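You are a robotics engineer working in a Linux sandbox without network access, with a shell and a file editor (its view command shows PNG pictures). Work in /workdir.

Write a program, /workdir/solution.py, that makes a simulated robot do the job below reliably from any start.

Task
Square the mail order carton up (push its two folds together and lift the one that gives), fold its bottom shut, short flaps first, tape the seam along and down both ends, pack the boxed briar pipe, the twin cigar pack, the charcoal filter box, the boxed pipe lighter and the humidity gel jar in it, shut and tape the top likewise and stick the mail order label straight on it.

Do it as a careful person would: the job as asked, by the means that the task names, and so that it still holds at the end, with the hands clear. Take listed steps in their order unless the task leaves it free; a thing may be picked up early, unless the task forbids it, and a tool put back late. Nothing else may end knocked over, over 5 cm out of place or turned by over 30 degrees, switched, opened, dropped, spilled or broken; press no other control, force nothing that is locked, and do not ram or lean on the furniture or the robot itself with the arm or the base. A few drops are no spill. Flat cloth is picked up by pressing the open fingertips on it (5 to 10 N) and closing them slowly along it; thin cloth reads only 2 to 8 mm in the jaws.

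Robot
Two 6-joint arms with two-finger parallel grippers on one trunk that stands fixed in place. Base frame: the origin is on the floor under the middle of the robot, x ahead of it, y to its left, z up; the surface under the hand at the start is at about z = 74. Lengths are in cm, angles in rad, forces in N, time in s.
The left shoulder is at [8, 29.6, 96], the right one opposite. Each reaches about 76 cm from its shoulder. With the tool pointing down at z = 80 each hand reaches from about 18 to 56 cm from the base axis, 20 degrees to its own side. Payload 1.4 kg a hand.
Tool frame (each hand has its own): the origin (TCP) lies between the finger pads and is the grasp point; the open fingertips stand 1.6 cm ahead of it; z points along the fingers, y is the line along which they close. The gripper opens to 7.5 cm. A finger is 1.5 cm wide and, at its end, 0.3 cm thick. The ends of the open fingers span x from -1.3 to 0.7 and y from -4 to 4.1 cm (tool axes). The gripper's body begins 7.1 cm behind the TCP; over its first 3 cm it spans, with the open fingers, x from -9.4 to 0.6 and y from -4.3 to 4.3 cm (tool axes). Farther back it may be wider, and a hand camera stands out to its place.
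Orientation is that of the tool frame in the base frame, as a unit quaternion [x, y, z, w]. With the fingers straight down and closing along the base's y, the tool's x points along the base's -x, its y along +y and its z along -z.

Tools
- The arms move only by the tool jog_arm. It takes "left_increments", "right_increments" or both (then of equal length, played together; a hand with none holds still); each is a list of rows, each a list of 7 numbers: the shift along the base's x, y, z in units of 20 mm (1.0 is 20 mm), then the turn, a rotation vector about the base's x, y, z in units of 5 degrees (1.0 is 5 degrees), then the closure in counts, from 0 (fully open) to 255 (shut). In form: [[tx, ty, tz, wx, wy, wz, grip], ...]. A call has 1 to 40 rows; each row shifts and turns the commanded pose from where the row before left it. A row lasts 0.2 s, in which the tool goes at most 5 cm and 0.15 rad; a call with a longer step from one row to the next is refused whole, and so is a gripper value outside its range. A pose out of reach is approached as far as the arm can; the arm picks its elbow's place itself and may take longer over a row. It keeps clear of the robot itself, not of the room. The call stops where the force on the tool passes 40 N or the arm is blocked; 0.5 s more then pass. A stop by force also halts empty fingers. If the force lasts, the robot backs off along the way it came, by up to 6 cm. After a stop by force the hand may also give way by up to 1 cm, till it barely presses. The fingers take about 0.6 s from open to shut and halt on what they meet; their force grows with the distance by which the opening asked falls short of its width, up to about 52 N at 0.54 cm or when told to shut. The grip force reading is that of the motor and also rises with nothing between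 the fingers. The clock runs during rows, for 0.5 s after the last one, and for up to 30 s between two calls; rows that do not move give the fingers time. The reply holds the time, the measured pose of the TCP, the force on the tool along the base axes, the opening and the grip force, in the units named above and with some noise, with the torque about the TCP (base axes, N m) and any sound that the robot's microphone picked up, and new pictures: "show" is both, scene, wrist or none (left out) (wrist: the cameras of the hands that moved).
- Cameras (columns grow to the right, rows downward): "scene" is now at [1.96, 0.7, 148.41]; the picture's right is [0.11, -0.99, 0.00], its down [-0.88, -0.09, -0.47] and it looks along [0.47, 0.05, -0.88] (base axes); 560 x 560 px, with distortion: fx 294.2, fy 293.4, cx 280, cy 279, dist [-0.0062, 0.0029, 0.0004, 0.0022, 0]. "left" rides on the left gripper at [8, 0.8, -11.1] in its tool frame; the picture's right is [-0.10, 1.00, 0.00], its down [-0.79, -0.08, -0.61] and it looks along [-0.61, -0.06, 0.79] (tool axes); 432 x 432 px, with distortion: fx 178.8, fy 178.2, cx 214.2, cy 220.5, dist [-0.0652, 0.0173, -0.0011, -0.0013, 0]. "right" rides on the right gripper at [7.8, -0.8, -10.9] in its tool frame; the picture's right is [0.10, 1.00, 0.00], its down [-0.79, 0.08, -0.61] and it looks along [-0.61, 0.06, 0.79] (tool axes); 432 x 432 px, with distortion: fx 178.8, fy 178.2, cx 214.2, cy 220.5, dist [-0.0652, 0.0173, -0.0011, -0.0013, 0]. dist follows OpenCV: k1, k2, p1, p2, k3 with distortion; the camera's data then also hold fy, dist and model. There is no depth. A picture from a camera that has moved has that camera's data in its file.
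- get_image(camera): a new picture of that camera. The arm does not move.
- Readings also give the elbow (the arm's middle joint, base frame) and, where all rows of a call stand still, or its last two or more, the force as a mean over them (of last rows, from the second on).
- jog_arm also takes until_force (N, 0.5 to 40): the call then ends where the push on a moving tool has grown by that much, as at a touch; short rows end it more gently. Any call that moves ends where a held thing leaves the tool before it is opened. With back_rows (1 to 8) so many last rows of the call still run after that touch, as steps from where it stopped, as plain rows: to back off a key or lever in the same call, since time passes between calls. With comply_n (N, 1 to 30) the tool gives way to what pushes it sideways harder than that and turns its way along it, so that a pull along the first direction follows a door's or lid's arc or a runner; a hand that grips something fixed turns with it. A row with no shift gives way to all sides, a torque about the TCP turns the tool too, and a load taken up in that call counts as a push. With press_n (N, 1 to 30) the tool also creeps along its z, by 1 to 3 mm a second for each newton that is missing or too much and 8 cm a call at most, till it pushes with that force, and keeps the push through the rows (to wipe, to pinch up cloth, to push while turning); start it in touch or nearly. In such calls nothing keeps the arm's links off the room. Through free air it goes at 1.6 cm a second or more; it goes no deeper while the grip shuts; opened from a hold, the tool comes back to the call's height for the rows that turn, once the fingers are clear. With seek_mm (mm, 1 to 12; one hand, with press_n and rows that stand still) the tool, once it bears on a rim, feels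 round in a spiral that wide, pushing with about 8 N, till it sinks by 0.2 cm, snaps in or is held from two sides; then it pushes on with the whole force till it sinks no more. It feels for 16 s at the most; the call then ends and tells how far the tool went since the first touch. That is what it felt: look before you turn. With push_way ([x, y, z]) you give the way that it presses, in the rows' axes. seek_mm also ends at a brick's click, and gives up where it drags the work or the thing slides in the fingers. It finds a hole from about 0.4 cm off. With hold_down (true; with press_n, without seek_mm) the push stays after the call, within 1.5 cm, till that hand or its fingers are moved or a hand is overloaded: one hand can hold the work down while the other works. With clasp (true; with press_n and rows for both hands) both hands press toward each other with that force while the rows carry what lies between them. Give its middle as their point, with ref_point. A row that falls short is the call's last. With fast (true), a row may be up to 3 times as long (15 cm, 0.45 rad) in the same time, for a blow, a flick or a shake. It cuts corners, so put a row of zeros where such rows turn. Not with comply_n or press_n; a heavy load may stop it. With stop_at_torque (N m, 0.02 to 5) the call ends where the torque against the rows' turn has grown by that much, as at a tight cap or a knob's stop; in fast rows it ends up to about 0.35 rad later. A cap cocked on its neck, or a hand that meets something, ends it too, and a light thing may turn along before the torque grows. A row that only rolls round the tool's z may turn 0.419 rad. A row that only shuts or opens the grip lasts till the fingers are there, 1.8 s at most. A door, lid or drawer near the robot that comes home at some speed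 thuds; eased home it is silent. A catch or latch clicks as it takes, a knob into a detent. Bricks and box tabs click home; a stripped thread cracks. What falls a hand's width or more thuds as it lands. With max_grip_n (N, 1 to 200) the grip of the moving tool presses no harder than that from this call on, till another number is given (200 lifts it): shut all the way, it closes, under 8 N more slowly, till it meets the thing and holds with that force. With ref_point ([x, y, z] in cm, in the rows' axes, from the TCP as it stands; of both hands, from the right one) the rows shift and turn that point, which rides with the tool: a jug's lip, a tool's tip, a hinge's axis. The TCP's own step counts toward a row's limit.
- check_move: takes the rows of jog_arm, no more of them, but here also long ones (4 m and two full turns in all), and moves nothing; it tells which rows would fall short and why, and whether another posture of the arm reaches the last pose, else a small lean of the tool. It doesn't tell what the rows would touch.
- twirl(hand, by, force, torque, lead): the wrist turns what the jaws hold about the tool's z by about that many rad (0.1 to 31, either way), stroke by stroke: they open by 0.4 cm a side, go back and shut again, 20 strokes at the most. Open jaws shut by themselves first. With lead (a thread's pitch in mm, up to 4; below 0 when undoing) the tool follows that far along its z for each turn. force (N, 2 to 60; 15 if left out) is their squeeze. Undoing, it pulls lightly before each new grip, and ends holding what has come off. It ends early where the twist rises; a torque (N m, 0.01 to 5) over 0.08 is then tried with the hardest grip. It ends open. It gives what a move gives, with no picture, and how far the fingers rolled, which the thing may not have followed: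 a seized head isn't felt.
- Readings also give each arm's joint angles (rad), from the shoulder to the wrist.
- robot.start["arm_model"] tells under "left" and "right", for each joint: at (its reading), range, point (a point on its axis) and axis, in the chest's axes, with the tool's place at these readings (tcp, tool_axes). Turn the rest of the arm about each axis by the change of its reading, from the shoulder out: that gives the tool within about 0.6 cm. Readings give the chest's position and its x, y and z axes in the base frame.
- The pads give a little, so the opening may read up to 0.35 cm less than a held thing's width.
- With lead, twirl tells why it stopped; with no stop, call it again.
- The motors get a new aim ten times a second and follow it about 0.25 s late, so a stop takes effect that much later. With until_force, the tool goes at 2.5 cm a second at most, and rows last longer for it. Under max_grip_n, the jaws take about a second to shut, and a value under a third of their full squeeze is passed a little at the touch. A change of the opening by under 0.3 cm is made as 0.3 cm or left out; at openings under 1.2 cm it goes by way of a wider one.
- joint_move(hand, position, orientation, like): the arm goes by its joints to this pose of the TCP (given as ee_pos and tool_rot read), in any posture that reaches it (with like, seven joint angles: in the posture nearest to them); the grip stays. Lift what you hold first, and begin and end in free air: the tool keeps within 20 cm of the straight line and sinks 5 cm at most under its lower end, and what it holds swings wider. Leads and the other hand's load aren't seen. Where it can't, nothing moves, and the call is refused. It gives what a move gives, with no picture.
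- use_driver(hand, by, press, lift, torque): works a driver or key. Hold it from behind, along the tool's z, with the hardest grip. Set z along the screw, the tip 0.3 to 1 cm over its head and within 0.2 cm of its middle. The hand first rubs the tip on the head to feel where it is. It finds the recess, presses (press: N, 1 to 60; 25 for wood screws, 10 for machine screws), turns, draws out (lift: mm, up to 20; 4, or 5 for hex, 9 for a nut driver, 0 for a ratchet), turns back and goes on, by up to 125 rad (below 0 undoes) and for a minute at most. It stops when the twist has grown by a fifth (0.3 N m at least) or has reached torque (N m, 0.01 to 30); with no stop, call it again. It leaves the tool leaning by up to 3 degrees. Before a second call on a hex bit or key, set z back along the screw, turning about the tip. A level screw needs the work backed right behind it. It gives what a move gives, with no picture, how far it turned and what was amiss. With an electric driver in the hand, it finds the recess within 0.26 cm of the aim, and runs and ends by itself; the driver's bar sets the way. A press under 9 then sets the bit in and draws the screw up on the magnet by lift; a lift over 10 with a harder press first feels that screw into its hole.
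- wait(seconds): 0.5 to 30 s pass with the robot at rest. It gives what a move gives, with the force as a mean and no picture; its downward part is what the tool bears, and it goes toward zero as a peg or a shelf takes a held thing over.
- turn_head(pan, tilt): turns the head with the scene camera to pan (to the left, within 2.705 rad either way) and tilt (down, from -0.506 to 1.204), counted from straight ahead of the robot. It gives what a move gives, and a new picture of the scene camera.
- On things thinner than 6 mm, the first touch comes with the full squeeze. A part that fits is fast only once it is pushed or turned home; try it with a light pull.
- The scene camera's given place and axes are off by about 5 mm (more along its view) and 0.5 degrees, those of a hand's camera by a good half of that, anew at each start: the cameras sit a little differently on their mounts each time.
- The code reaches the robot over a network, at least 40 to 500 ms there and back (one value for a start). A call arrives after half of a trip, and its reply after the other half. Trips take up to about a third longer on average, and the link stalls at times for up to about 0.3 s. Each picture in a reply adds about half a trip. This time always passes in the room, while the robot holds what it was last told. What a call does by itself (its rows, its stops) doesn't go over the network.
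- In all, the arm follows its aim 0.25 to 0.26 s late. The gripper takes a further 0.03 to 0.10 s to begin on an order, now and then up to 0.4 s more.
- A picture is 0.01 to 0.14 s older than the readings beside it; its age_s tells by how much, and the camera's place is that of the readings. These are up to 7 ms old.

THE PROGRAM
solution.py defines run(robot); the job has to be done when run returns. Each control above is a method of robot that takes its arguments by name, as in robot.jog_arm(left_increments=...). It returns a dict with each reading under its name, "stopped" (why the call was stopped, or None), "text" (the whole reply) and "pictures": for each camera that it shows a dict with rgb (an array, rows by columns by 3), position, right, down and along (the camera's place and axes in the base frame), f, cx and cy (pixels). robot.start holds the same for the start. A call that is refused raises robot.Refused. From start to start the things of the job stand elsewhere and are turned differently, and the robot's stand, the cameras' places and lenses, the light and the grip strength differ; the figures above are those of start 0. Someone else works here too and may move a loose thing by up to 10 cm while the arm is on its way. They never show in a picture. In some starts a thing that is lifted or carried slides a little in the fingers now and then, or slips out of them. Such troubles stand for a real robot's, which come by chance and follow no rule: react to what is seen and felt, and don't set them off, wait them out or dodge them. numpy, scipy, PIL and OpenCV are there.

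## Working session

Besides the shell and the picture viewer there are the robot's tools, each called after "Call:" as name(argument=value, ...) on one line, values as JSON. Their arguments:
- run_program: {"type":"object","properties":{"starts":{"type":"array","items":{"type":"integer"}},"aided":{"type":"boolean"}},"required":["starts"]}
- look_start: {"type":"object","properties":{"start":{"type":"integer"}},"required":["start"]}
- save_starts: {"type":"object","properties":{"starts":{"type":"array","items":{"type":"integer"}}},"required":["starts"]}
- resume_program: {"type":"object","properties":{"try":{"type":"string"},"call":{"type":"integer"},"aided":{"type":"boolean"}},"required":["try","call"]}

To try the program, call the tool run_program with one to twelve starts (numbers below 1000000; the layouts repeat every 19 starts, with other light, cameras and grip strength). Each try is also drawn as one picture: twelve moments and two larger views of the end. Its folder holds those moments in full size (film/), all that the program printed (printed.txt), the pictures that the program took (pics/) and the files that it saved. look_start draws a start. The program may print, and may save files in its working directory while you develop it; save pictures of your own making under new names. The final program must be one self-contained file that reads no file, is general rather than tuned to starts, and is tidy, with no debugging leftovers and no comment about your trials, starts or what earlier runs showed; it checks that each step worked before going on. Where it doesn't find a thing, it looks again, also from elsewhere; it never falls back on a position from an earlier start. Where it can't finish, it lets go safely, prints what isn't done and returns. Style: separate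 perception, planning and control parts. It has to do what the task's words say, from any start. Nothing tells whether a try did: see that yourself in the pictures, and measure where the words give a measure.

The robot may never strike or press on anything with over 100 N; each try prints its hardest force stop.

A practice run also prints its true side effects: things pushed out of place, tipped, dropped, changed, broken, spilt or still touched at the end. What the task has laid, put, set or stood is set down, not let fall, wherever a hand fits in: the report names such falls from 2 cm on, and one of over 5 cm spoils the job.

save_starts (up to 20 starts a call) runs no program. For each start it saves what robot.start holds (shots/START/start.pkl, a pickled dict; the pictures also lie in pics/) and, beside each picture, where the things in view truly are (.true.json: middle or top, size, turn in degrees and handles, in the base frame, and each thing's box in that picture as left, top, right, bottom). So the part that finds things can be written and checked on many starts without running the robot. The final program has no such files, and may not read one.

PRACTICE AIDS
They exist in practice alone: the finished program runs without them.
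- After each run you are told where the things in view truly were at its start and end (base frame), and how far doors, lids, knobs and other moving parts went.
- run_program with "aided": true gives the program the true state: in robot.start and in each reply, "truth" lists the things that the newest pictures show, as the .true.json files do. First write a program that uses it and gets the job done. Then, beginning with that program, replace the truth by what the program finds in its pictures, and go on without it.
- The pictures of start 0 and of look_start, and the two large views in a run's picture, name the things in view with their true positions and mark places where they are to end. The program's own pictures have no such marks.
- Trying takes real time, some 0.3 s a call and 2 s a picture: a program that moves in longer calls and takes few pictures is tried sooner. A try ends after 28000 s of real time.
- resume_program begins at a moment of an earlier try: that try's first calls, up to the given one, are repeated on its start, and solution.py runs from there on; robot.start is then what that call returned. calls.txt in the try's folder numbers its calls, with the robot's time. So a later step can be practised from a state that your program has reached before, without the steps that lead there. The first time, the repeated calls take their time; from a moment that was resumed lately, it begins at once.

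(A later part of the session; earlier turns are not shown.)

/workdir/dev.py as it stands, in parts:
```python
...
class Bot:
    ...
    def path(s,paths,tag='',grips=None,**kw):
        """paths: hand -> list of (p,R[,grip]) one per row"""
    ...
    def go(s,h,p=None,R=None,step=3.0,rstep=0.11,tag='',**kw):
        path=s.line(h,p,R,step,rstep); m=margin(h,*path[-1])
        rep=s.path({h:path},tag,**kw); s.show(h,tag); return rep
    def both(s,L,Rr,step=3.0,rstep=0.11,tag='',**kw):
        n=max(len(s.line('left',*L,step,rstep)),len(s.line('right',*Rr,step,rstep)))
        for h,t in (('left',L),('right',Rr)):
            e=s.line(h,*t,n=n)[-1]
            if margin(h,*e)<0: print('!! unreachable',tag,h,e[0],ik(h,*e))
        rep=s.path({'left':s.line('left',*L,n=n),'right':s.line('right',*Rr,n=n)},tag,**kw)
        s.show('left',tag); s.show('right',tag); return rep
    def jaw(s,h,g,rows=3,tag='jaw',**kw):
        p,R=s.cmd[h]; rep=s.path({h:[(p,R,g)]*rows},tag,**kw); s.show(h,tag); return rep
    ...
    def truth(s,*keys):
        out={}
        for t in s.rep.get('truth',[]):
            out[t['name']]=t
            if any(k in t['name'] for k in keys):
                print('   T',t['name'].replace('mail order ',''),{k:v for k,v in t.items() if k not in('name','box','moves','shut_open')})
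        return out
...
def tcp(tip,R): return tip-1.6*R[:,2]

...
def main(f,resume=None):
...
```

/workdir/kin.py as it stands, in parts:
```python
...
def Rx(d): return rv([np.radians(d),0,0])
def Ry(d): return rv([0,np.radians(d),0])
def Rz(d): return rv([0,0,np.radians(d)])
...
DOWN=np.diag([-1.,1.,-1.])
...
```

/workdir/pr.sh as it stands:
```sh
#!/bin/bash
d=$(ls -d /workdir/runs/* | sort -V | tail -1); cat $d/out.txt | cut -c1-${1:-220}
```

Call:
resume_program(try="runs/006_start9", call=19, aided=true)

```text
start 9: the program ran to its end; ended at 146 s after 16 calls; force stops 0; side effects: wc carton right is still touched; wc carton left is still touched; picture: runs/009_start9/film.png
truly, at the start (base frame, cm): mail order carton middle [37.0, 3.4, 74.2], turned -98.0 degrees; boxed briar pipe middle [58.5, 10.2, 75.9], turned -84.0 degrees; mail order carton inside top [32.6, 4.0, 82.8], turned -98.0 degrees; twin cigar pack middle [38.0, 39.1, 75.3], turned -84.0 degrees; charcoal filter box middle [46.7, 32.5, 75.7], turned 101.0 degrees; boxed pipe lighter middle [58.4, 27.5, 75.4], turned 21.0 degrees; humidity gel jar middle [27.9, 29.9, 75.9], turned -30.0 degrees; mail order label middle [48.9, -35.1, 81.5], turned -98.0 degrees; red tape gun middle [32.0, -47.0, 76.9], turned 2.0 degrees; label feeder middle [51.5, -35.4, 77.7], turned -98.0 degrees; mail order carton right wall middle [34.2, -17.4, 74.5], turned to 2.0 degrees (shut 90.0, open 0.0); mail order carton right bottom flap middle [25.2, -16.2, 74.5], turned to -0.0 degrees (shut 90.0, open 0.0); mail order carton back wall middle [34.7, -13.4, 75.2], turned to 178.0 degrees (shut 90.0, open 0.0); mail order carton back bottom flap middle [25.4, -12.1, 75.2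], turned to 0.0 degrees (shut 90.0, open 0.0); mail order carton back top flap middle [44.0, -14.7, 75.2], turned to 0.0 degrees (shut 90.0, open 0.0)
truly, at the end (base frame, cm): mail order carton middle [37.6, 10.3, 74.2], turned -99.0 degrees; boxed briar pipe middle [58.5, 10.2, 75.9], turned -84.0 degrees; mail order carton inside top [33.2, 11.0, 82.8], turned -99.0 degrees; twin cigar pack middle [38.0, 39.1, 75.3], turned -84.0 degrees; charcoal filter box middle [46.9, 33.9, 75.7], turned 99.0 degrees; boxed pipe lighter middle [58.4, 27.5, 75.4], turned 21.0 degrees; humidity gel jar middle [27.9, 29.9, 75.9], turned -30.0 degrees; mail order label middle [48.9, -35.1, 81.5], turned -98.0 degrees; mail order carton right wall middle [36.2, 1.0, 82.3], turned to 112.4 degrees (shut 90.0, open 0.0); mail order carton left wall middle [40.0, 26.1, 82.2], turned to 112.4 degrees (shut 90.0, open 0.0); mail order carton right top flap middle [45.0, -0.3, 82.3], turned to -0.0 degrees (shut 90.0, open 0.0); mail order carton right bottom flap middle [27.3, 2.4, 82.3], turned to -0.0 degrees (shut 90.0, open 0.0); mail order carton left top flap middle [48.9, 24.6, 82.2], turned to 1.3 degrees (shut 90.0, open 0.0); mail order carton left bottom flap middle [31.1, 27.4, 82.2], turned to 0.0 degrees (shut 90.0, open 0.0); mail order carton back wall middle [38.6, 16.8, 90.2], turned to 67.6 degrees (shut 90.0, open 0.0); mail order carton front bottom flap middle [28.3, 11.7, 74.2], turned to 0.3 degrees (shut 90.0, open 0.0)
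truly, parts that move: mail order carton right wall turns from 90 (shut) to 0 (open) degrees: 2 at the start, 2 to 112.4 on the way, 112.4 at the end; mail order carton right bottom flap turns from 90 (shut) to 0 (open) degrees: -0 at the start, -0 to -0 on the way, -0 at the end; mail order carton back wall turns from 90 (shut) to 0 (open) degrees: 178 at the start, 67.6 to 178 on the way, 67.6 at the end; mail order carton back bottom flap turns from 90 (shut) to 0 (open) degrees: 0 at the start, 0 to 0 on the way, 0 at the end; mail order carton back top flap turns from 90 (shut) to 0 (open) degrees: 0 at the start, 0 to 0 on the way, 0 at the end; mail order carton left wall turns from 90 (shut) to 0 (open) degrees: 35.5 at the start, 35.5 to 112.4 on the way, 112.4 at the end; mail order carton left top flap turns from 90 (shut) to 0 (open) degrees: 0 at the start, 0 to 1.3 on the way, 1.3 at the end; mail order carton left bottom flap turns from 90 (shut) to 0 (open) degrees: 0 at the start, 0 to 0 on the way, 0 at the end
```

```bash
cd /workdir; ./pr.sh 150
```

```text
   A lw=111 rw=111 [([37.0, 6.0, 74.3], -99.0, 1)]
   A lw=111 rw=111 [([37.0, 6.0, 74.3], -99.0, 1)]
   A lw=53 rw=53 [([37.1, 6.0, 74.2], -99.0, 0)]
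   A lw=111 rw=111 [([37.0, 5.9, 74.3], -99.0, 1)]
   A lw=54 rw=54 [([37.0, 5.9, 74.2], -99.0, 0)]
   A lw=112 rw=112 [([37.0, 5.9, 74.3], -99.0, 1)]
   A lw=54 rw=54 [([37.0, 5.9, 74.2], -99.0, 0)]
   A lw=112 rw=112 [([37.0, 5.8, 74.4], -99.0, 1)]
#34          t=143.1 l pos [40.09 23.71 75.39] err [ 0.22 -0.12  0.27] rerr [ 0.07 -0.42  0.1 ] F [-4.3 -1.5  1.2] w 0.0 38.3 
   A lw=97 rw=97 [([37.5, 9.5, 74.2], -99.0, 0)]
   A lw=112 rw=112 [([37.6, 10.3, 74.2], -99.0, 0)]
```

```bash
cd /workdir
cat >> dev.py <<'EOF'
ROLLER=np.array([14.15,-5.1,0])
def gun_pose(c,t,phi):
    a=np.radians(phi); X=-(np.cos(a)*t+np.sin(a)*Z); Y=-np.sin(a)*t+np.cos(a)*Z
    G=np.c_[X,Y,np.cross(X,Y)]; return c-G@ROLLER,G
EOF
cat > solution.py <<'EOF'
import sys; sys.path.insert(0,'/workdir')
from dev import *
def f(b):
    g=b.truth('gun')['red tape gun']; o=np.array(g['centre']); G=Rz(g['yaw'])
    Rg=Ry(-30)@DOWN; pg=np.array([-6.0,-1.7,-0.7])
    p,R=o+G@pg,G@Rg
    RL=Rx(-40)@DOWN; b.grip['left']=255
    b.both((tcp(np.array([40,10,84.]),RL),RL),(p-9*R[:,2],R),show='wrist')
    b.go('left',tcp(np.array([40,9,73.]),RL),step=1.5)
    b.go('right',p,step=1.5,show='wrist'); b.jaw('right',255,5,show='wrist'); b.truth('gun')
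    b.go('right',p+[0,0,6],step=1,show='both'); b.truth('gun')
    t=Rz(170)@[1,0,0]
    def tool(c,phi): o,G=gun_pose(np.array(c,float),t,phi); return o+G@pg,G@Rg
    b.go('right',p+[6,3,18],step=2)
    b.go('right',*tool([46,-10,84],60),show='both'); b.truth('gun')
run=main(f)
EOF
```

```text
(no output)
```

Call:
run_program(starts=[9], aided=true)

```text
start 9: the program ran to its end; ended at 20 s after 7 calls; force stops 0; side effects: wc carton left is still touched; wc gun is still touched; picture: runs/010_start9/film.png
truly, at the start (base frame, cm): mail order carton middle [37.0, 3.4, 74.2], turned -98.0 degrees; boxed briar pipe middle [58.5, 10.2, 75.9], turned -84.0 degrees; mail order carton inside top [32.6, 4.0, 82.8], turned -98.0 degrees; twin cigar pack middle [38.0, 39.1, 75.3], turned -84.0 degrees; charcoal filter box middle [46.7, 32.5, 75.7], turned 101.0 degrees; boxed pipe lighter middle [58.4, 27.5, 75.4], turned 21.0 degrees; humidity gel jar middle [27.9, 29.9, 75.9], turned -30.0 degrees; mail order label middle [48.9, -35.1, 81.5], turned -98.0 degrees; red tape gun middle [32.0, -47.0, 76.9], turned 2.0 degrees; label feeder middle [51.5, -35.4, 77.7], turned -98.0 degrees; mail order carton right wall middle [34.2, -17.4, 74.5], turned to 2.0 degrees (shut 90.0, open 0.0); mail order carton right bottom flap middle [25.2, -16.2, 74.5], turned to -0.0 degrees (shut 90.0, open 0.0); mail order carton back wall middle [34.7, -13.4, 75.2], turned to 178.0 degrees (shut 90.0, open 0.0); mail order carton back bottom flap middle [25.4, -12.1, 75.2], turned to 0.0 degrees (shut 90.0, open 0.0); mail order carton back top flap middle [44.0, -14.7, 75.2], turned to 0.0 degrees (shut 90.0, open 0.0)
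truly, at the end (base frame, cm): mail order carton middle [37.1, 2.9, 74.2], turned -98.0 degrees; boxed briar pipe middle [58.5, 10.2, 75.9], turned -84.0 degrees; mail order carton inside top [32.7, 3.5, 82.8], turned -98.0 degrees; twin cigar pack middle [38.0, 39.1, 75.3], turned -84.0 degrees; charcoal filter box middle [46.7, 32.5, 75.7], turned 101.0 degrees; boxed pipe lighter middle [58.4, 27.5, 75.4], turned 21.0 degrees; humidity gel jar middle [27.9, 29.9, 75.9], turned -30.0 degrees; mail order label middle [48.9, -35.1, 81.5], turned -98.0 degrees; mail order carton left wall middle [37.7, 6.8, 74.9], turned to 2.0 degrees (shut 90.0, open 0.0); mail order carton left top flap middle [46.6, 5.6, 74.9], turned to 0.0 degrees (shut 90.0, open 0.0); red tape gun middle [42.6, -11.3, 94.5], turned -38.0 degrees; mail order carton front top flap middle [46.4, 1.5, 74.2], turned to 0.0 degrees (shut 90.0, open 0.0); mail order carton left bottom flap middle [28.8, 8.1, 74.9], turned to 0.0 degrees (shut 90.0, open 0.0); mail order carton front bottom flap middle [27.8, 4.2, 74.2], turned to 0.0 degrees (shut 90.0, open 0.0); mail order carton back wall middle [34.7, -14.0, 75.2], turned to 178.0 degrees (shut 90.0, open 0.0); mail order carton back top flap middle [44.0, -15.3, 75.2], turned to 0.0 degrees (shut 90.0, open 0.0)
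truly, parts that move: mail order carton right wall turns from 90 (shut) to 0 (open) degrees: 2 at the start, 2 to 2 on the way, 2 at the end; mail order carton right bottom flap turns from 90 (shut) to 0 (open) degrees: -0 at the start, -0 to -0 on the way, -0 at the end; mail order carton back wall turns from 90 (shut) to 0 (open) degrees: 178 at the start, 178 to 178 on the way, 178 at the end; mail order carton back bottom flap turns from 90 (shut) to 0 (open) degrees: 0 at the start, 0 to 0 on the way, 0 at the end; mail order carton back top flap turns from 90 (shut) to 0 (open) degrees: 0 at the start, 0 to 0 on the way, 0 at the end; mail order carton left wall turns from 90 (shut) to 0 (open) degrees: 2 at the start, 2 to 2 on the way, 2 at the end; mail order carton left top flap turns from 90 (shut) to 0 (open) degrees: 0 at the start, 0 to 0 on the way, 0 at the end; mail order carton left bottom flap turns from 90 (shut) to 0 (open) degrees: 0 at the start, 0 to 0 on the way, 0 at the end
```

```bash
cd /workdir; ./pr.sh 190 ; python3 mont.py last all 4 0.9 130,130,560,480 3,5,6,7,8,9,10
```

```text
   T red tape gun {'centre': [32.0, -47.0, 76.9], 'size': [30.7, 12.5, 5.8], 'yaw': 2.0, 'tilt': 0, 'foot_top_z': [74.0, 79.8], 'handles': [[22.7, -49.1, 76.9]]}
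#1          t=4.2 l pos [39.78 11.11 85.39] err [-0.22  0.08  0.16] rerr [ 0.48 -0.32  0.12] F [1.6 0.5 0.2] w 0.0 38.3 
#1          t=4.2 r pos [ 21.49 -49.06  84.28] err [-0.08  0.01  0.29] rerr [-0.4   0.31 -0.09] F [0.6 2.5 1.5] w 7.5 0.1 
#2          t=6.7 l pos [40.37 10.03 76.03] err [0.37 0.   1.8 ] rerr [-1.58 -0.39  0.26] F [-2.9  4.1  9.5] w 0.0 39.5 
#3          t=8.6 r pos [ 26.16 -48.93  76.34] err [ 0.1  -0.02  0.14] rerr [-0.12 -0.27  0.22] F [-0.6 -1.   2.6] w 7.5 0.2 
#4 jaw      t=10.8 r pos [ 26.17 -48.91  76.25] err [ 0.11 -0.    0.05] rerr [-0.14 -0.13 -0.14] F [-1.4 -0.3  1.5] w 2.18 52.7 
   T red tape gun {'centre': [32.0, -46.3, 76.9], 'size': [30.7, 12.5, 5.8], 'yaw': 0.0, 'tilt': 0, 'foot_top_z': [74.0, 79.8], 'handles': [[22.7, -48.1, 76.9]]}
#5          t=12.8 r pos [ 24.63 -47.86  81.  ] err [-1.43  1.05 -1.2 ] rerr [ 2.04  3.8  -0.13] F [ 0.2  1.3 -6.9] w 2.18 52.6 
   T red tape gun {'centre': [30.4, -45.2, 81.3], 'size': [30.7, 12.5, 5.8], 'yaw': 1.0, 'tilt': 4, 'foot_top_z': [77.1, 85.4], 'handles': [[21.1, -47.1, 81.9]]}
#6          t=15.2 r pos [ 30.37 -45.34  92.52] err [-1.69  0.57 -1.68] rerr [1.75 4.71 0.03] F [ 0.6 -1.4 -5.9] w 2.18 52.5 
!! margin  right 17 18 0.01 [ 39.1   -8.07 103.15] [ 0.21 -0.08  2.33 -0.02  0.78  2.05]
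#7          t=19.5 r pos [ 38.5   -8.62 100.61] err [-0.6  -0.55 -2.54] rerr [-2.01  6.6  -0.97] F [ 2.  -0.9 -2.7] w 2.18 53.2 
   T red tape gun {'centre': [42.6, -11.3, 94.5], 'size': [30.7, 12.5, 5.8], 'yaw': -38.0, 'tilt': 80, 'foot_top_z': [77.7, 111.4], 'handles': [[37.9, -8.7, 102.4]]}
(778, 1556, 3)
```

View /workdir/v/a.png

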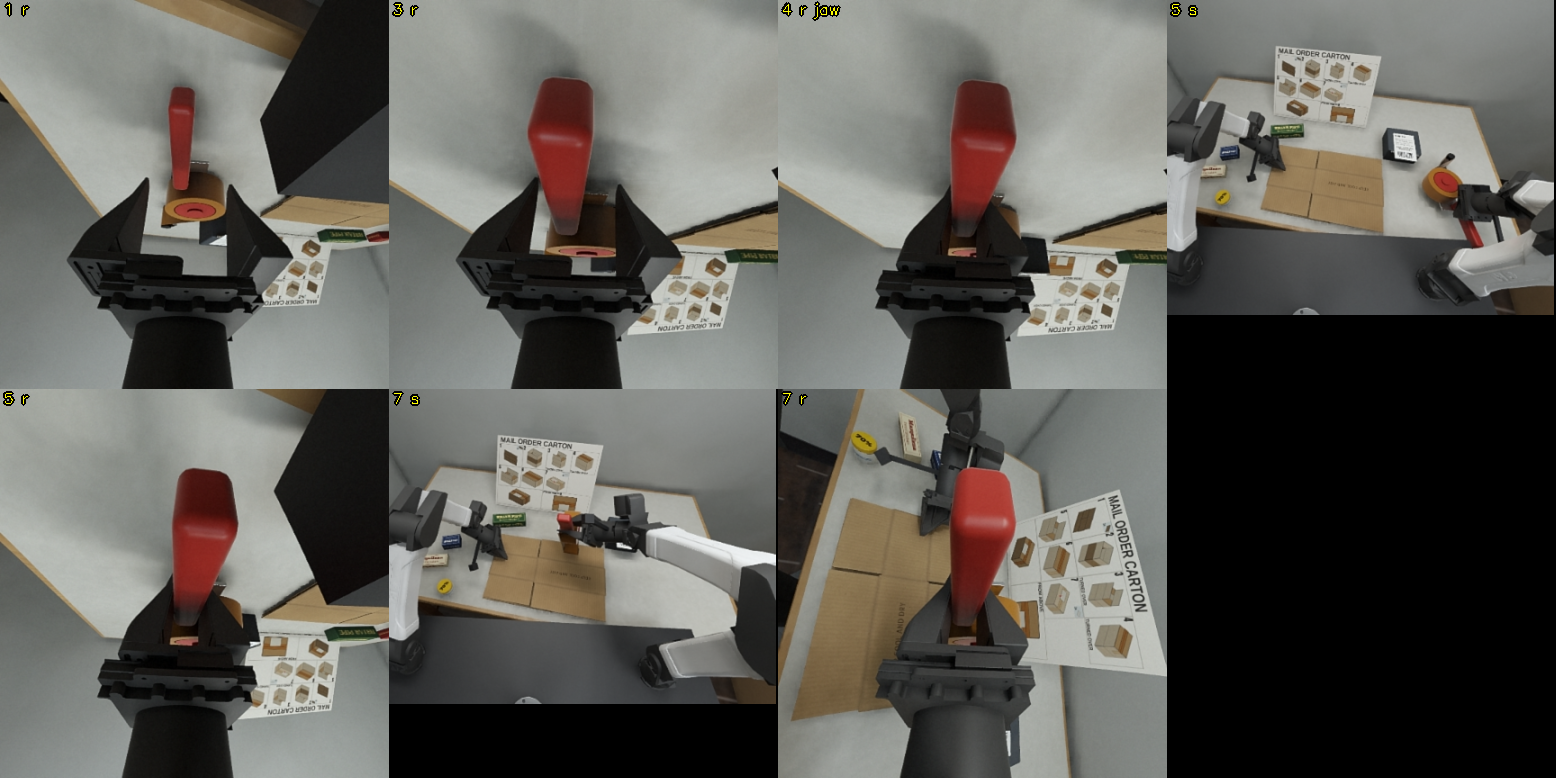

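```bash
cd /workdir; ls; cat dev.py; cat kin.py
```

```text
__pycache__
cam.py
dev.py
fitgun.py
kin.py
mont.py
pics
pr.sh
runs
search1.py
shots
solution.py
start0
v
import numpy as np, pickle, cv2, os
from kin import *
np.set_printoptions(precision=2,suppress=True,linewidth=160)
def rotvec(R): return Rot.from_matrix(R).as_rotvec()
class Bot:
    def __init__(s,robot,resume=None):
        if resume:
            import glob
            L=pickle.load(open(glob.glob(f'/workdir/runs/{resume[0]:03d}_*')[0]+'/log.pkl','rb'))[:resume[1]+1]
            for d in L[:-1]: d.pop('pictures',None)
            s.r=robot; s.log=L; s.last=s.rep=L[-1]; s.cmd={h:list(c) for h,c in L[-1]['cmd'].items()}
            s.grip=dict(L[-1].get('grip') or {h:(0 if s.last[h+'_grip_width']>7.3 else 255) for h in SIDE}); s.first=L[0]; return
        s.first=robot.start
        s.r=robot; s.last=robot.start; s.n=0; s.log=[]
        s.cmd={h:[s.pos(h),s.rot(h)] for h in SIDE}
        s.grip={h:(0 if s.last[h+'_grip_width']>7.3 else 255) for h in SIDE}
        s.note(s.last,'start')
    def pos(s,h): return np.array(s.last[h+'_ee_pos'],float)
    def rot(s,h): return Rot.from_quat(s.last[h+'_tool_rot']).as_matrix()
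    def force(s,h): return np.array(s.last[h+'_force'],float)
    def note(s,rep,tag):
        if 'left_ee_pos' in rep: s.last=rep
        d={k:v for k,v in s.last.items() if k not in("pictures","truth")}; d.update(rep); d["tag"]=tag; d['grip']=dict(s.grip); d['cmd']={h:[c[0].copy(),c[1].copy()] for h,c in s.cmd.items()}
        s.log.append(d); s.rep=rep
        return rep
    def save(s): pickle.dump(s.log,open('log.pkl','wb'))
    def show(s,h,tag=''):
        p,R=s.cmd[h]
        print(f"#{len(s.log)-1} {tag:8s} t={s.last['clock']:.1f} {h[0]} pos",s.pos(h),'err',s.pos(h)-p,'rerr',np.degrees(rotvec(s.rot(h)@R.T)),'F',s.force(h),'w',s.last[h+'_grip_width'],s.last[h+'_grip_force'],(s.last['stopped'] or '')[:60])
    def path(s,paths,tag='',grips=None,**kw):
        """paths: hand -> list of (p,R[,grip]) one per row"""
        lead=max(len(s.line(h,v[0][0],v[0][1],4.0,0.14)) for h,v in paths.items())
        if lead>1: paths={h:s.line(h,v[0][0],v[0][1],n=lead)[:-1]+list(v) for h,v in paths.items()}
        n=max(len(v) for v in paths.values()); rep=None
        for h,v in paths.items():
            m=[margin(h,w[0],w[1]) for w in v]; k=int(np.argmin(m))
            if m[k]<0.05: print('!! margin',tag,h,k,len(v),round(m[k],2),v[k][0],ik(h,v[k][0],v[k][1]))
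        for k in range(0,n,40):
            a={}
            for h,v in paths.items():
                v=list(v)+[v[-1]]*(n-len(v)); p,R=s.cmd[h]; rows=[]
                for w in v[k:k+40]:
                    if len(w)>2 and w[2] is not None: s.grip[h]=w[2]
                    rows.append([*((w[0]-p)/2),*(np.degrees(rotvec(w[1]@R.T))/5),s.grip[h]]); p,R=np.array(w[0],float),w[1]
                s.cmd[h]=[p,R]; a[h+'_increments']=[[float(x) for x in r] for r in rows]
            kk=dict(kw)
            if k+40<n: kk.pop('show',None)
            rep=s.note(s.r.jog_arm(**a,**kk),tag)
            far=[l for l in rep['text'].split('\n') if 'out of reach' in l]
            if far and not rep['stopped']: rep['stopped']=far[0]
            if rep['stopped']:
                print('STOP',tag,rep['stopped'][:150])
                for h in SIDE: s.cmd[h]=[s.pos(h),s.rot(h)]
                s.log[-1]['cmd']={h:list(c) for h,c in s.cmd.items()}
                break
        return rep
    def line(s,h,p=None,R=None,step=3.0,rstep=0.11,start=None,n=None):
        p0,R0=start or s.cmd[h]; p=p0 if p is None else np.array(p,float); R=R0 if R is None else R
        w=rotvec(R@R0.T)
        n=n or max(1,int(np.ceil(max(np.linalg.norm(p-p0)/step,np.linalg.norm(w)/rstep))))
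        return [(p0+(p-p0)*k/n,rv(w*k/n)@R0) for k in range(1,n+1)]
    def via(s,h,ws,step=3.0,rstep=0.11):
        out=[]; cur=s.cmd[h]
        for w in ws:
            out+=s.line(h,w[0],w[1],step,rstep,start=cur); cur=out[-1][:2]
        return out
    def go(s,h,p=None,R=None,step=3.0,rstep=0.11,tag='',**kw):
        path=s.line(h,p,R,step,rstep); m=margin(h,*path[-1])
        rep=s.path({h:path},tag,**kw); s.show(h,tag); return rep
    def both(s,L,Rr,step=3.0,rstep=0.11,tag='',**kw):
        n=max(len(s.line('left',*L,step,rstep)),len(s.line('right',*Rr,step,rstep)))
        for h,t in (('left',L),('right',Rr)):
            e=s.line(h,*t,n=n)[-1]
            if margin(h,*e)<0: print('!! unreachable',tag,h,e[0],ik(h,*e))
        rep=s.path({'left':s.line('left',*L,n=n),'right':s.line('right',*Rr,n=n)},tag,**kw)
        s.show('left',tag); s.show('right',tag); return rep
    def jaw(s,h,g,rows=3,tag='jaw',**kw):
        p,R=s.cmd[h]; rep=s.path({h:[(p,R,g)]*rows},tag,**kw); s.show(h,tag); return rep
    def pic(s,cam,tag=''):
        return s.note(s.r.get_image(camera=cam),tag)
    def truth(s,*keys):
        out={}
        for t in s.rep.get('truth',[]):
            out[t['name']]=t
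            if any(k in t['name'] for k in keys):
                print('   T',t['name'].replace('mail order ',''),{k:v for k,v in t.items() if k not in('name','box','moves','shut_open')})
        return out
    def angles(s):
        print('   A',' '.join(f"{''.join(w[0] for w in t['name'].split()[3:])}={t['now']:.0f}" for t in sorted(s.rep.get('truth',[]),key=lambda t:t['name'].split()[::-1]) if 'now' in t and (abs(t['now'])>1.5) and 'back wall' not in t['name']), [(t['centre'],t['yaw'],t['tilt']) for t in s.rep.get('truth',[]) if t['name']=='mail order carton'])
CAM={'left':(np.array([8,.8,-11.1]),np.array([[-.1,1,0],[-.79,-.08,-.61],[-.61,-.06,.79]]).T),'right':(np.array([7.8,-.8,-10.9]),np.array([[.1,1,0],[-.79,.08,-.61],[-.61,.06,.79]]).T)}
def aim(h,target,R,dist,up=25):
    """TCP place so that the camera sees target 'up' degrees above the picture's middle"""
    c,M=CAM[h]; d=R@unit(M@np.array([0,-np.tan(np.radians(up)),1]))
    return np.array(target)-d*dist-R@c

Z=np.array([0,0,1.])
def tcp(tip,R): return tip-1.6*R[:,2]

import builtins
_out=open('out.txt','w') if '/runs/' in os.getcwd() else None
def print(*a,**k):
    builtins.print(*a,file=_out,flush=True)

def main(f,resume=None):
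    def run(robot):
        b=Bot(robot,resume)
        try: f(b)
        except Exception:
            import traceback; builtins.print(traceback.format_exc()[-700:])
        b.save()
    return run
ROLLER=np.array([14.15,-5.1,0])
def gun_pose(c,t,phi):
    a=np.radians(phi); X=-(np.cos(a)*t+np.sin(a)*Z); Y=-np.sin(a)*t+np.cos(a)*Z
    G=np.c_[X,Y,np.cross(X,Y)]; return c-G@ROLLER,G
import numpy as np
from scipy.spatial.transform import Rotation as Rot
SIDE={'left':1.0,'right':-1.0}
Q_LO=np.array([-2.583,-1.536,0.035,-1.536,0.035,-2.059])
Q_HI=np.array([3.019,2.059,3.054,1.536,3.107,2.059])
def rv(v): return Rot.from_rotvec(np.asarray(v,float)).as_matrix()
def Rx(d): return rv([np.radians(d),0,0])
def Ry(d): return rv([0,np.radians(d),0])
def Rz(d): return rv([0,0,np.radians(d)])
def unit(v): v=np.asarray(v,float); return v/np.linalg.norm(v)
DOWN=np.diag([-1.,1.,-1.])
def geom(hand):
    s=SIDE[hand]
    P=np.array([[6,30*s,91.9],[8,30*s,96],[8,30*s,122.4],[2,30*s,146.9],[2,30*s,154.3],[2,30*s,154.3]],float)
    A=np.array([[0,0,-s],[0,1,0],[0,1,0],[0,1,0],[-s,0,0],[0,1,0]],float)
    t=np.array([6.4,30*s-16.63*s,154.3]); T=np.array([[1,0,0],[0,0,-s],[0,s,0]],float)
    return P,A,t,T
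def fk(hand,q,points=False):
    P,A,t,T=geom(hand); R=np.eye(3); o=np.zeros(3); pts=[]; axes=[]
    for p,a,qi in zip(P,A,q):
        pts.append(R@p+o); axes.append(R@a)
        r=rv(a*qi); o=o+R@(p-r@p); R=R@r
    if points: return R@t+o,R@T,np.array(pts),np.array(axes)
    return R@t+o,R@T
def q6(q7): return np.array([q7[0],q7[1],q7[3],q7[4],q7[5],q7[6]])
def ik(hand,p,R):
    """joint angles of the elbow-up posture, or None"""
    s=SIDE[hand]; p=np.asarray(p,float)
    W=p-4.4*R[:,0]-16.63*R[:,2]
    d=W-np.array([6,30*s,96]); az=np.arctan2(d[1],d[0])
    Ra=rv([0,0,-az])@R; z=Ra[:,2]
    q5=np.arccos(np.clip(-s*z[1],-1,1))
    pitch=np.arctan2(z[0],z[2])%(2*np.pi)
    if pitch>1.6*np.pi: pitch-=2*np.pi
    r=np.hypot(d[0],d[1])-2-7.4*np.sin(pitch); h=d[2]-7.4*np.cos(pitch)
    L1,L2,off=26.4,np.hypot(6,24.5),np.arctan2(6,24.5)
    D=np.hypot(r,h); c=(D*D-L1*L1-L2*L2)/(2*L1*L2)
    if abs(c)>1: return None
    e=np.arccos(c); q2=np.arctan2(r,h)-np.arctan2(L2*np.sin(e),L1+L2*np.cos(e)); q3=e+off
    q=np.array([-s*az,q2,q3,pitch-q2-q3,q5,0.])
    _,R0=fk(hand,q); M=R0.T@R
    q[5]=-s*np.arctan2(M[1,0],M[0,0])
    return q
def margin(hand,p,R):
    q=ik(hand,p,R)
    if q is None: return -1.0
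    m=np.minimum(q-Q_LO,Q_HI-q); m[2]=min(m[2],q[2]-0.30)
    return float(m.min())
if __name__=='__main__':
    import pickle
    np.set_printoptions(precision=3,suppress=True)
    for i in [0,3,6]:
        s=pickle.load(open(f'shots/{i}/start.pkl','rb'))
        for h in SIDE:
            q=q6(s[h+'_joint angles']); p,R=fk(h,q)
            print(p-s[h+'_ee_pos'],Rot.from_matrix(R.T@Rot.from_quat(s[h+'_tool_rot']).as_matrix()).as_rotvec(),ik(h,p,R)-q)
    rng=np.random.default_rng(0); bad=0
    for k in range(500):
        for h in SIDE:
            q=rng.uniform([-1,0,.5,-1.4,.2,-2],[1,1.2,2.2,1.4,2.9,2]); p,R=fk(h,q); qq=ik(h,p,R)
            bad+= qq is None or np.abs(qq-q).max()>1e-4
    print(bad)
```

```bash
cd /workdir; cat solution.py; cat cam.py; cat mont.py; cat pr.sh; ls runs; cat shots/9/pics/*scene*.true.json | head -150
```

```text
import sys; sys.path.insert(0,'/workdir')
from dev import *
def f(b):
    g=b.truth('gun')['red tape gun']; o=np.array(g['centre']); G=Rz(g['yaw'])
    Rg=Ry(-30)@DOWN; pg=np.array([-6.0,-1.7,-0.7])
    p,R=o+G@pg,G@Rg
    RL=Rx(-40)@DOWN; b.grip['left']=255
    b.both((tcp(np.array([40,10,84.]),RL),RL),(p-9*R[:,2],R),show='wrist')
    b.go('left',tcp(np.array([40,9,73.]),RL),step=1.5)
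    b.go('right',p,step=1.5,show='wrist'); b.jaw('right',255,5,show='wrist'); b.truth('gun')
    b.go('right',p+[0,0,6],step=1,show='both'); b.truth('gun')
    t=Rz(170)@[1,0,0]
    def tool(c,phi): o,G=gun_pose(np.array(c,float),t,phi); return o+G@pg,G@Rg
    b.go('right',p+[6,3,18],step=2)
    b.go('right',*tool([46,-10,84],60),show='both'); b.truth('gun')
run=main(f)
import numpy as np, cv2
from kin import *
class Cam:
    def __init__(s,p):
        s.rgb=p['rgb']; s.t=np.array(p['position'],float)
        M=np.array([p['right'],p['down'],p['along']],float).T; u,_,v=np.linalg.svd(M); s.R=u@v
        s.K=np.array([[p['f'],0,p['cx']],[0,p.get('fy',p['f']),p['cy']],[0,0,1.]]); s.d=np.array(p.get('dist',np.zeros(5)),float)
    def proj(s,P):
        P=np.asarray(P,float); X=(P.reshape(-1,3)-s.t)@s.R; x,y=X[:,0]/X[:,2],X[:,1]/X[:,2]; r=x*x+y*y; k1,k2,p1,p2,k3=s.d
        g=1+k1*r+k2*r*r+k3*r**3
        u=x*g+2*p1*x*y+p2*(r+2*x*x); v=y*g+p1*(r+2*y*y)+2*p2*x*y
        return np.c_[u*s.K[0,0]+s.K[0,2],v*s.K[1,1]+s.K[1,2]].reshape(P.shape[:-1]+(2,))
    def ray(s,uv):
        uv=np.asarray(uv,float); n=cv2.undistortPointsIter(uv.reshape(-1,1,2),s.K,s.d,None,None,(3,20,1e-6)).reshape(-1,2)
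        return (np.c_[n,np.ones(len(n))]@s.R.T).reshape(uv.shape[:-1]+(3,))
    def onz(s,uv,z):
        d=s.ray(uv); return s.t+d*((z-s.t[2])/d[...,2:3])
    def ortho(s,z,x0,x1,y0,y1,res=0.1):
        xs=np.arange(x1,x0,-res); ys=np.arange(y1,y0,-res); X,Y=np.meshgrid(xs,ys,indexing='ij')
        uv=s.proj(np.stack([X,Y,np.full_like(X,z)],-1)).astype(np.float32)
        return cv2.remap(s.rgb,uv[...,0],uv[...,1],cv2.INTER_CUBIC)
def rect(c,size,yaw,z=None):
    R=Rz(yaw); c=np.array(c,float); 
    if z is not None: c[2]=z
    return np.array([c+R@[a*size[0]/2,b*size[1]/2,0] for a,b in((-1,-1),(1,-1),(1,1),(-1,1))])
def draw(im,uv,sc=1,col=(255,0,255),closed=True):
    cv2.polylines(im,[np.round(((np.asarray(uv)+.5)*sc-.5)*8).astype(np.int32)],closed,col,1,cv2.LINE_AA,3)
#!/usr/bin/env python3
"""mont.py RUN [cam] [cols] [scale] [crop x0,y0,x1,y1|-] [sel a:b|i,j,k] -> v/a.png"""
import sys,glob,pickle,cv2,numpy as np
def rundir(r):
    if r=='last': return sorted(glob.glob('/workdir/runs/*'),key=lambda p:(int(p.split('/')[-1].split('_')[0])))[-1]
    return glob.glob(f'/workdir/runs/{int(r):03d}_*')[0]
def pics(r,cam=None):
    L=pickle.load(open(rundir(r)+'/log.pkl','rb')); out=[]
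    for i,d in enumerate(L):
        for c,p in (d.get('pictures') or {}).items():
            if cam in(None,'all') or c==cam or (cam=='wrist' and c!='scene'): out.append((i,c,d,p))
    return out
def grid(ims,cols,name='a'):
    h=max(i.shape[0] for i in ims); w=max(i.shape[1] for i in ims); cols=min(cols,len(ims))
    W=np.zeros((h*((len(ims)+cols-1)//cols),w*cols,3),np.uint8)
    for k,i in enumerate(ims): W[h*(k//cols):h*(k//cols)+i.shape[0],w*(k%cols):w*(k%cols)+i.shape[1]]=i
    cv2.imwrite(f'/workdir/v/{name}.png',W[:,:,::-1]); print(W.shape)
def label(im,t):
    im=np.ascontiguousarray(im); cv2.putText(im,t,(3,14),0,0.5,(0,0,0),3); cv2.putText(im,t,(3,14),0,0.5,(255,255,0),1); return im
if __name__=='__main__':
    a=sys.argv[1:]+[None]*7
    P=pics(a[0],a[1]); cols=int(a[2] or 4); sc=float(a[3] or 1)
    if a[5] and a[5]!='-':
        P=eval(f'P[{a[5]}]') if ':' in a[5] else [P[int(k)] for k in a[5].split(',')]
    ims=[]
    for i,c,d,p in P:
        im=p['rgb']
        if a[4] and a[4]!='-' and (c=='scene' or a[1]!='all'):
            x0,y0,x1,y1=map(int,a[4].split(',')); im=im[y0:y1,x0:x1]
        im=cv2.resize(im,None,fx=sc,fy=sc,interpolation=cv2.INTER_CUBIC if sc>1 else cv2.INTER_AREA)
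        ims.append(label(im,f"{i} {c[0]} {d['tag']}"))
    grid(ims,cols,a[6] or 'a')
#!/bin/bash
d=$(ls -d /workdir/runs/* | sort -V | tail -1); cat $d/out.txt | cut -c1-${1:-220}
002_start6
003_start9
004_start9
005_start9
006_start9
007_start9
008_start9
009_start9
010_start9
{"time_s": 0.0, "things": [{"name": "mail order carton", "centre": [37.0, 3.4, 74.2], "size": [25.0, 10.1, 0.4], "yaw": -98.0, "tilt": 0, "foot_top_z": [74.0, 74.3]}, {"name": "boxed briar pipe", "centre": [58.5, 10.2, 75.9], "size": [14.0, 4.8, 3.8], "yaw": -84.0, "tilt": 0, "foot_top_z": [74.0, 77.8], "box": [245, 267, 282, 285]}, {"name": "mail order carton inside", "top": [32.6, 4.0, 82.8], "size": [23.8, 15.8], "yaw": -98.0}, {"name": "twin cigar pack", "centre": [38.0, 39.1, 75.3], "size": [14.0, 4.4, 2.6], "yaw": -84.0, "tilt": 0, "foot_top_z": [74.0, 76.6], "box": [152, 313, 197, 329]}, {"name": "charcoal filter box", "centre": [46.7, 32.5, 75.7], "size": [7.0, 4.5, 3.5], "yaw": 101.0, "tilt": 0, "foot_top_z": [74.0, 77.5], "box": [189, 291, 211, 309]}, {"name": "boxed pipe lighter", "centre": [58.4, 27.5, 75.4], "size": [6.5, 4.2, 2.8], "yaw": 21.0, "tilt": 0, "foot_top_z": [74.0, 76.8], "box": [213, 266, 227, 285]}, {"name": "humidity gel jar", "centre": [27.9, 29.9, 75.9], "size": [4.9, 4.9, 3.9], "yaw": -30.0, "tilt": 0, "foot_top_z": [74.0, 77.9], "box": [183, 341, 202, 360]}, {"name": "mail order label", "centre": [48.9, -35.1, 81.5], "size": [7.6, 11.4, 0.0], "yaw": -98.0, "tilt": 0, "foot_top_z": [81.4, 81.6], "box": [382, 278, 407, 310]}, {"name": "red tape gun", "centre": [32.0, -47.0, 76.9], "size": [30.7, 12.5, 5.8], "yaw": 2.0, "tilt": 0, "foot_top_z": [74.0, 79.8], "handles": [[22.7, -49.1, 76.9]], "box": [411, 302, 471, 397]}, {"name": "label feeder", "centre": [51.5, -35.4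, 77.7], "size": [12.0, 11.8, 7.5], "yaw": -98.0, "tilt": 0, "foot_top_z": [74.0, 81.5], "box": [369, 272, 413, 312]}, {"name": "mail order carton right wall", "centre": [34.2, -17.4, 74.5], "moves": "turns", "axis": [-0.99, 0.14, 0.0], "pivot": [35.3, -9.0, 74.3], "now": 2.0, "shut_open": [90.0, 0.0]}, {"name": "mail order carton right bottom flap", "centre": [25.2, -16.2, 74.5], "handles": [[22.2, -13.0, 74.4]], "moves": "turns", "axis": [0.14, 0.99, -0.03], "pivot": [29.5, -16.8, 74.5], "now": -0.0, "shut_open": [90.0, 0.0]}, {"name": "mail order carton back wall", "centre": [34.7, -13.4, 75.2], "moves": "turns", "axis": [-0.99, 0.14, 0.0], "pivot": [33.0, -25.8, 75.0], "now": 178.0, "shut_open": [90.0, 0.0], "box": [289, 317, 369, 360]}, {"name": "mail order carton back bottom flap", "centre": [25.4, -12.1, 75.2], "handles": [[21.4, -15.7, 75.2]], "moves": "turns", "axis": [-0.14, -0.99, 0.0], "pivot": [29.7, -12.7, 75.2], "now": 0.0, "shut_open": [90.0, 0.0], "box": [286, 346, 370, 388]}, {"name": "mail order carton back top flap", "centre": [44.0, -14.7, 75.2], "handles": [[47.4, -15.2, 75.2]], "moves": "turns", "axis": [0.14, 0.99, 0.0], "pivot": [39.7, -14.1, 75.2], "now": 0.0, "shut_open": [90.0, 0.0], "box": [295, 297, 367, 329]}]}
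```

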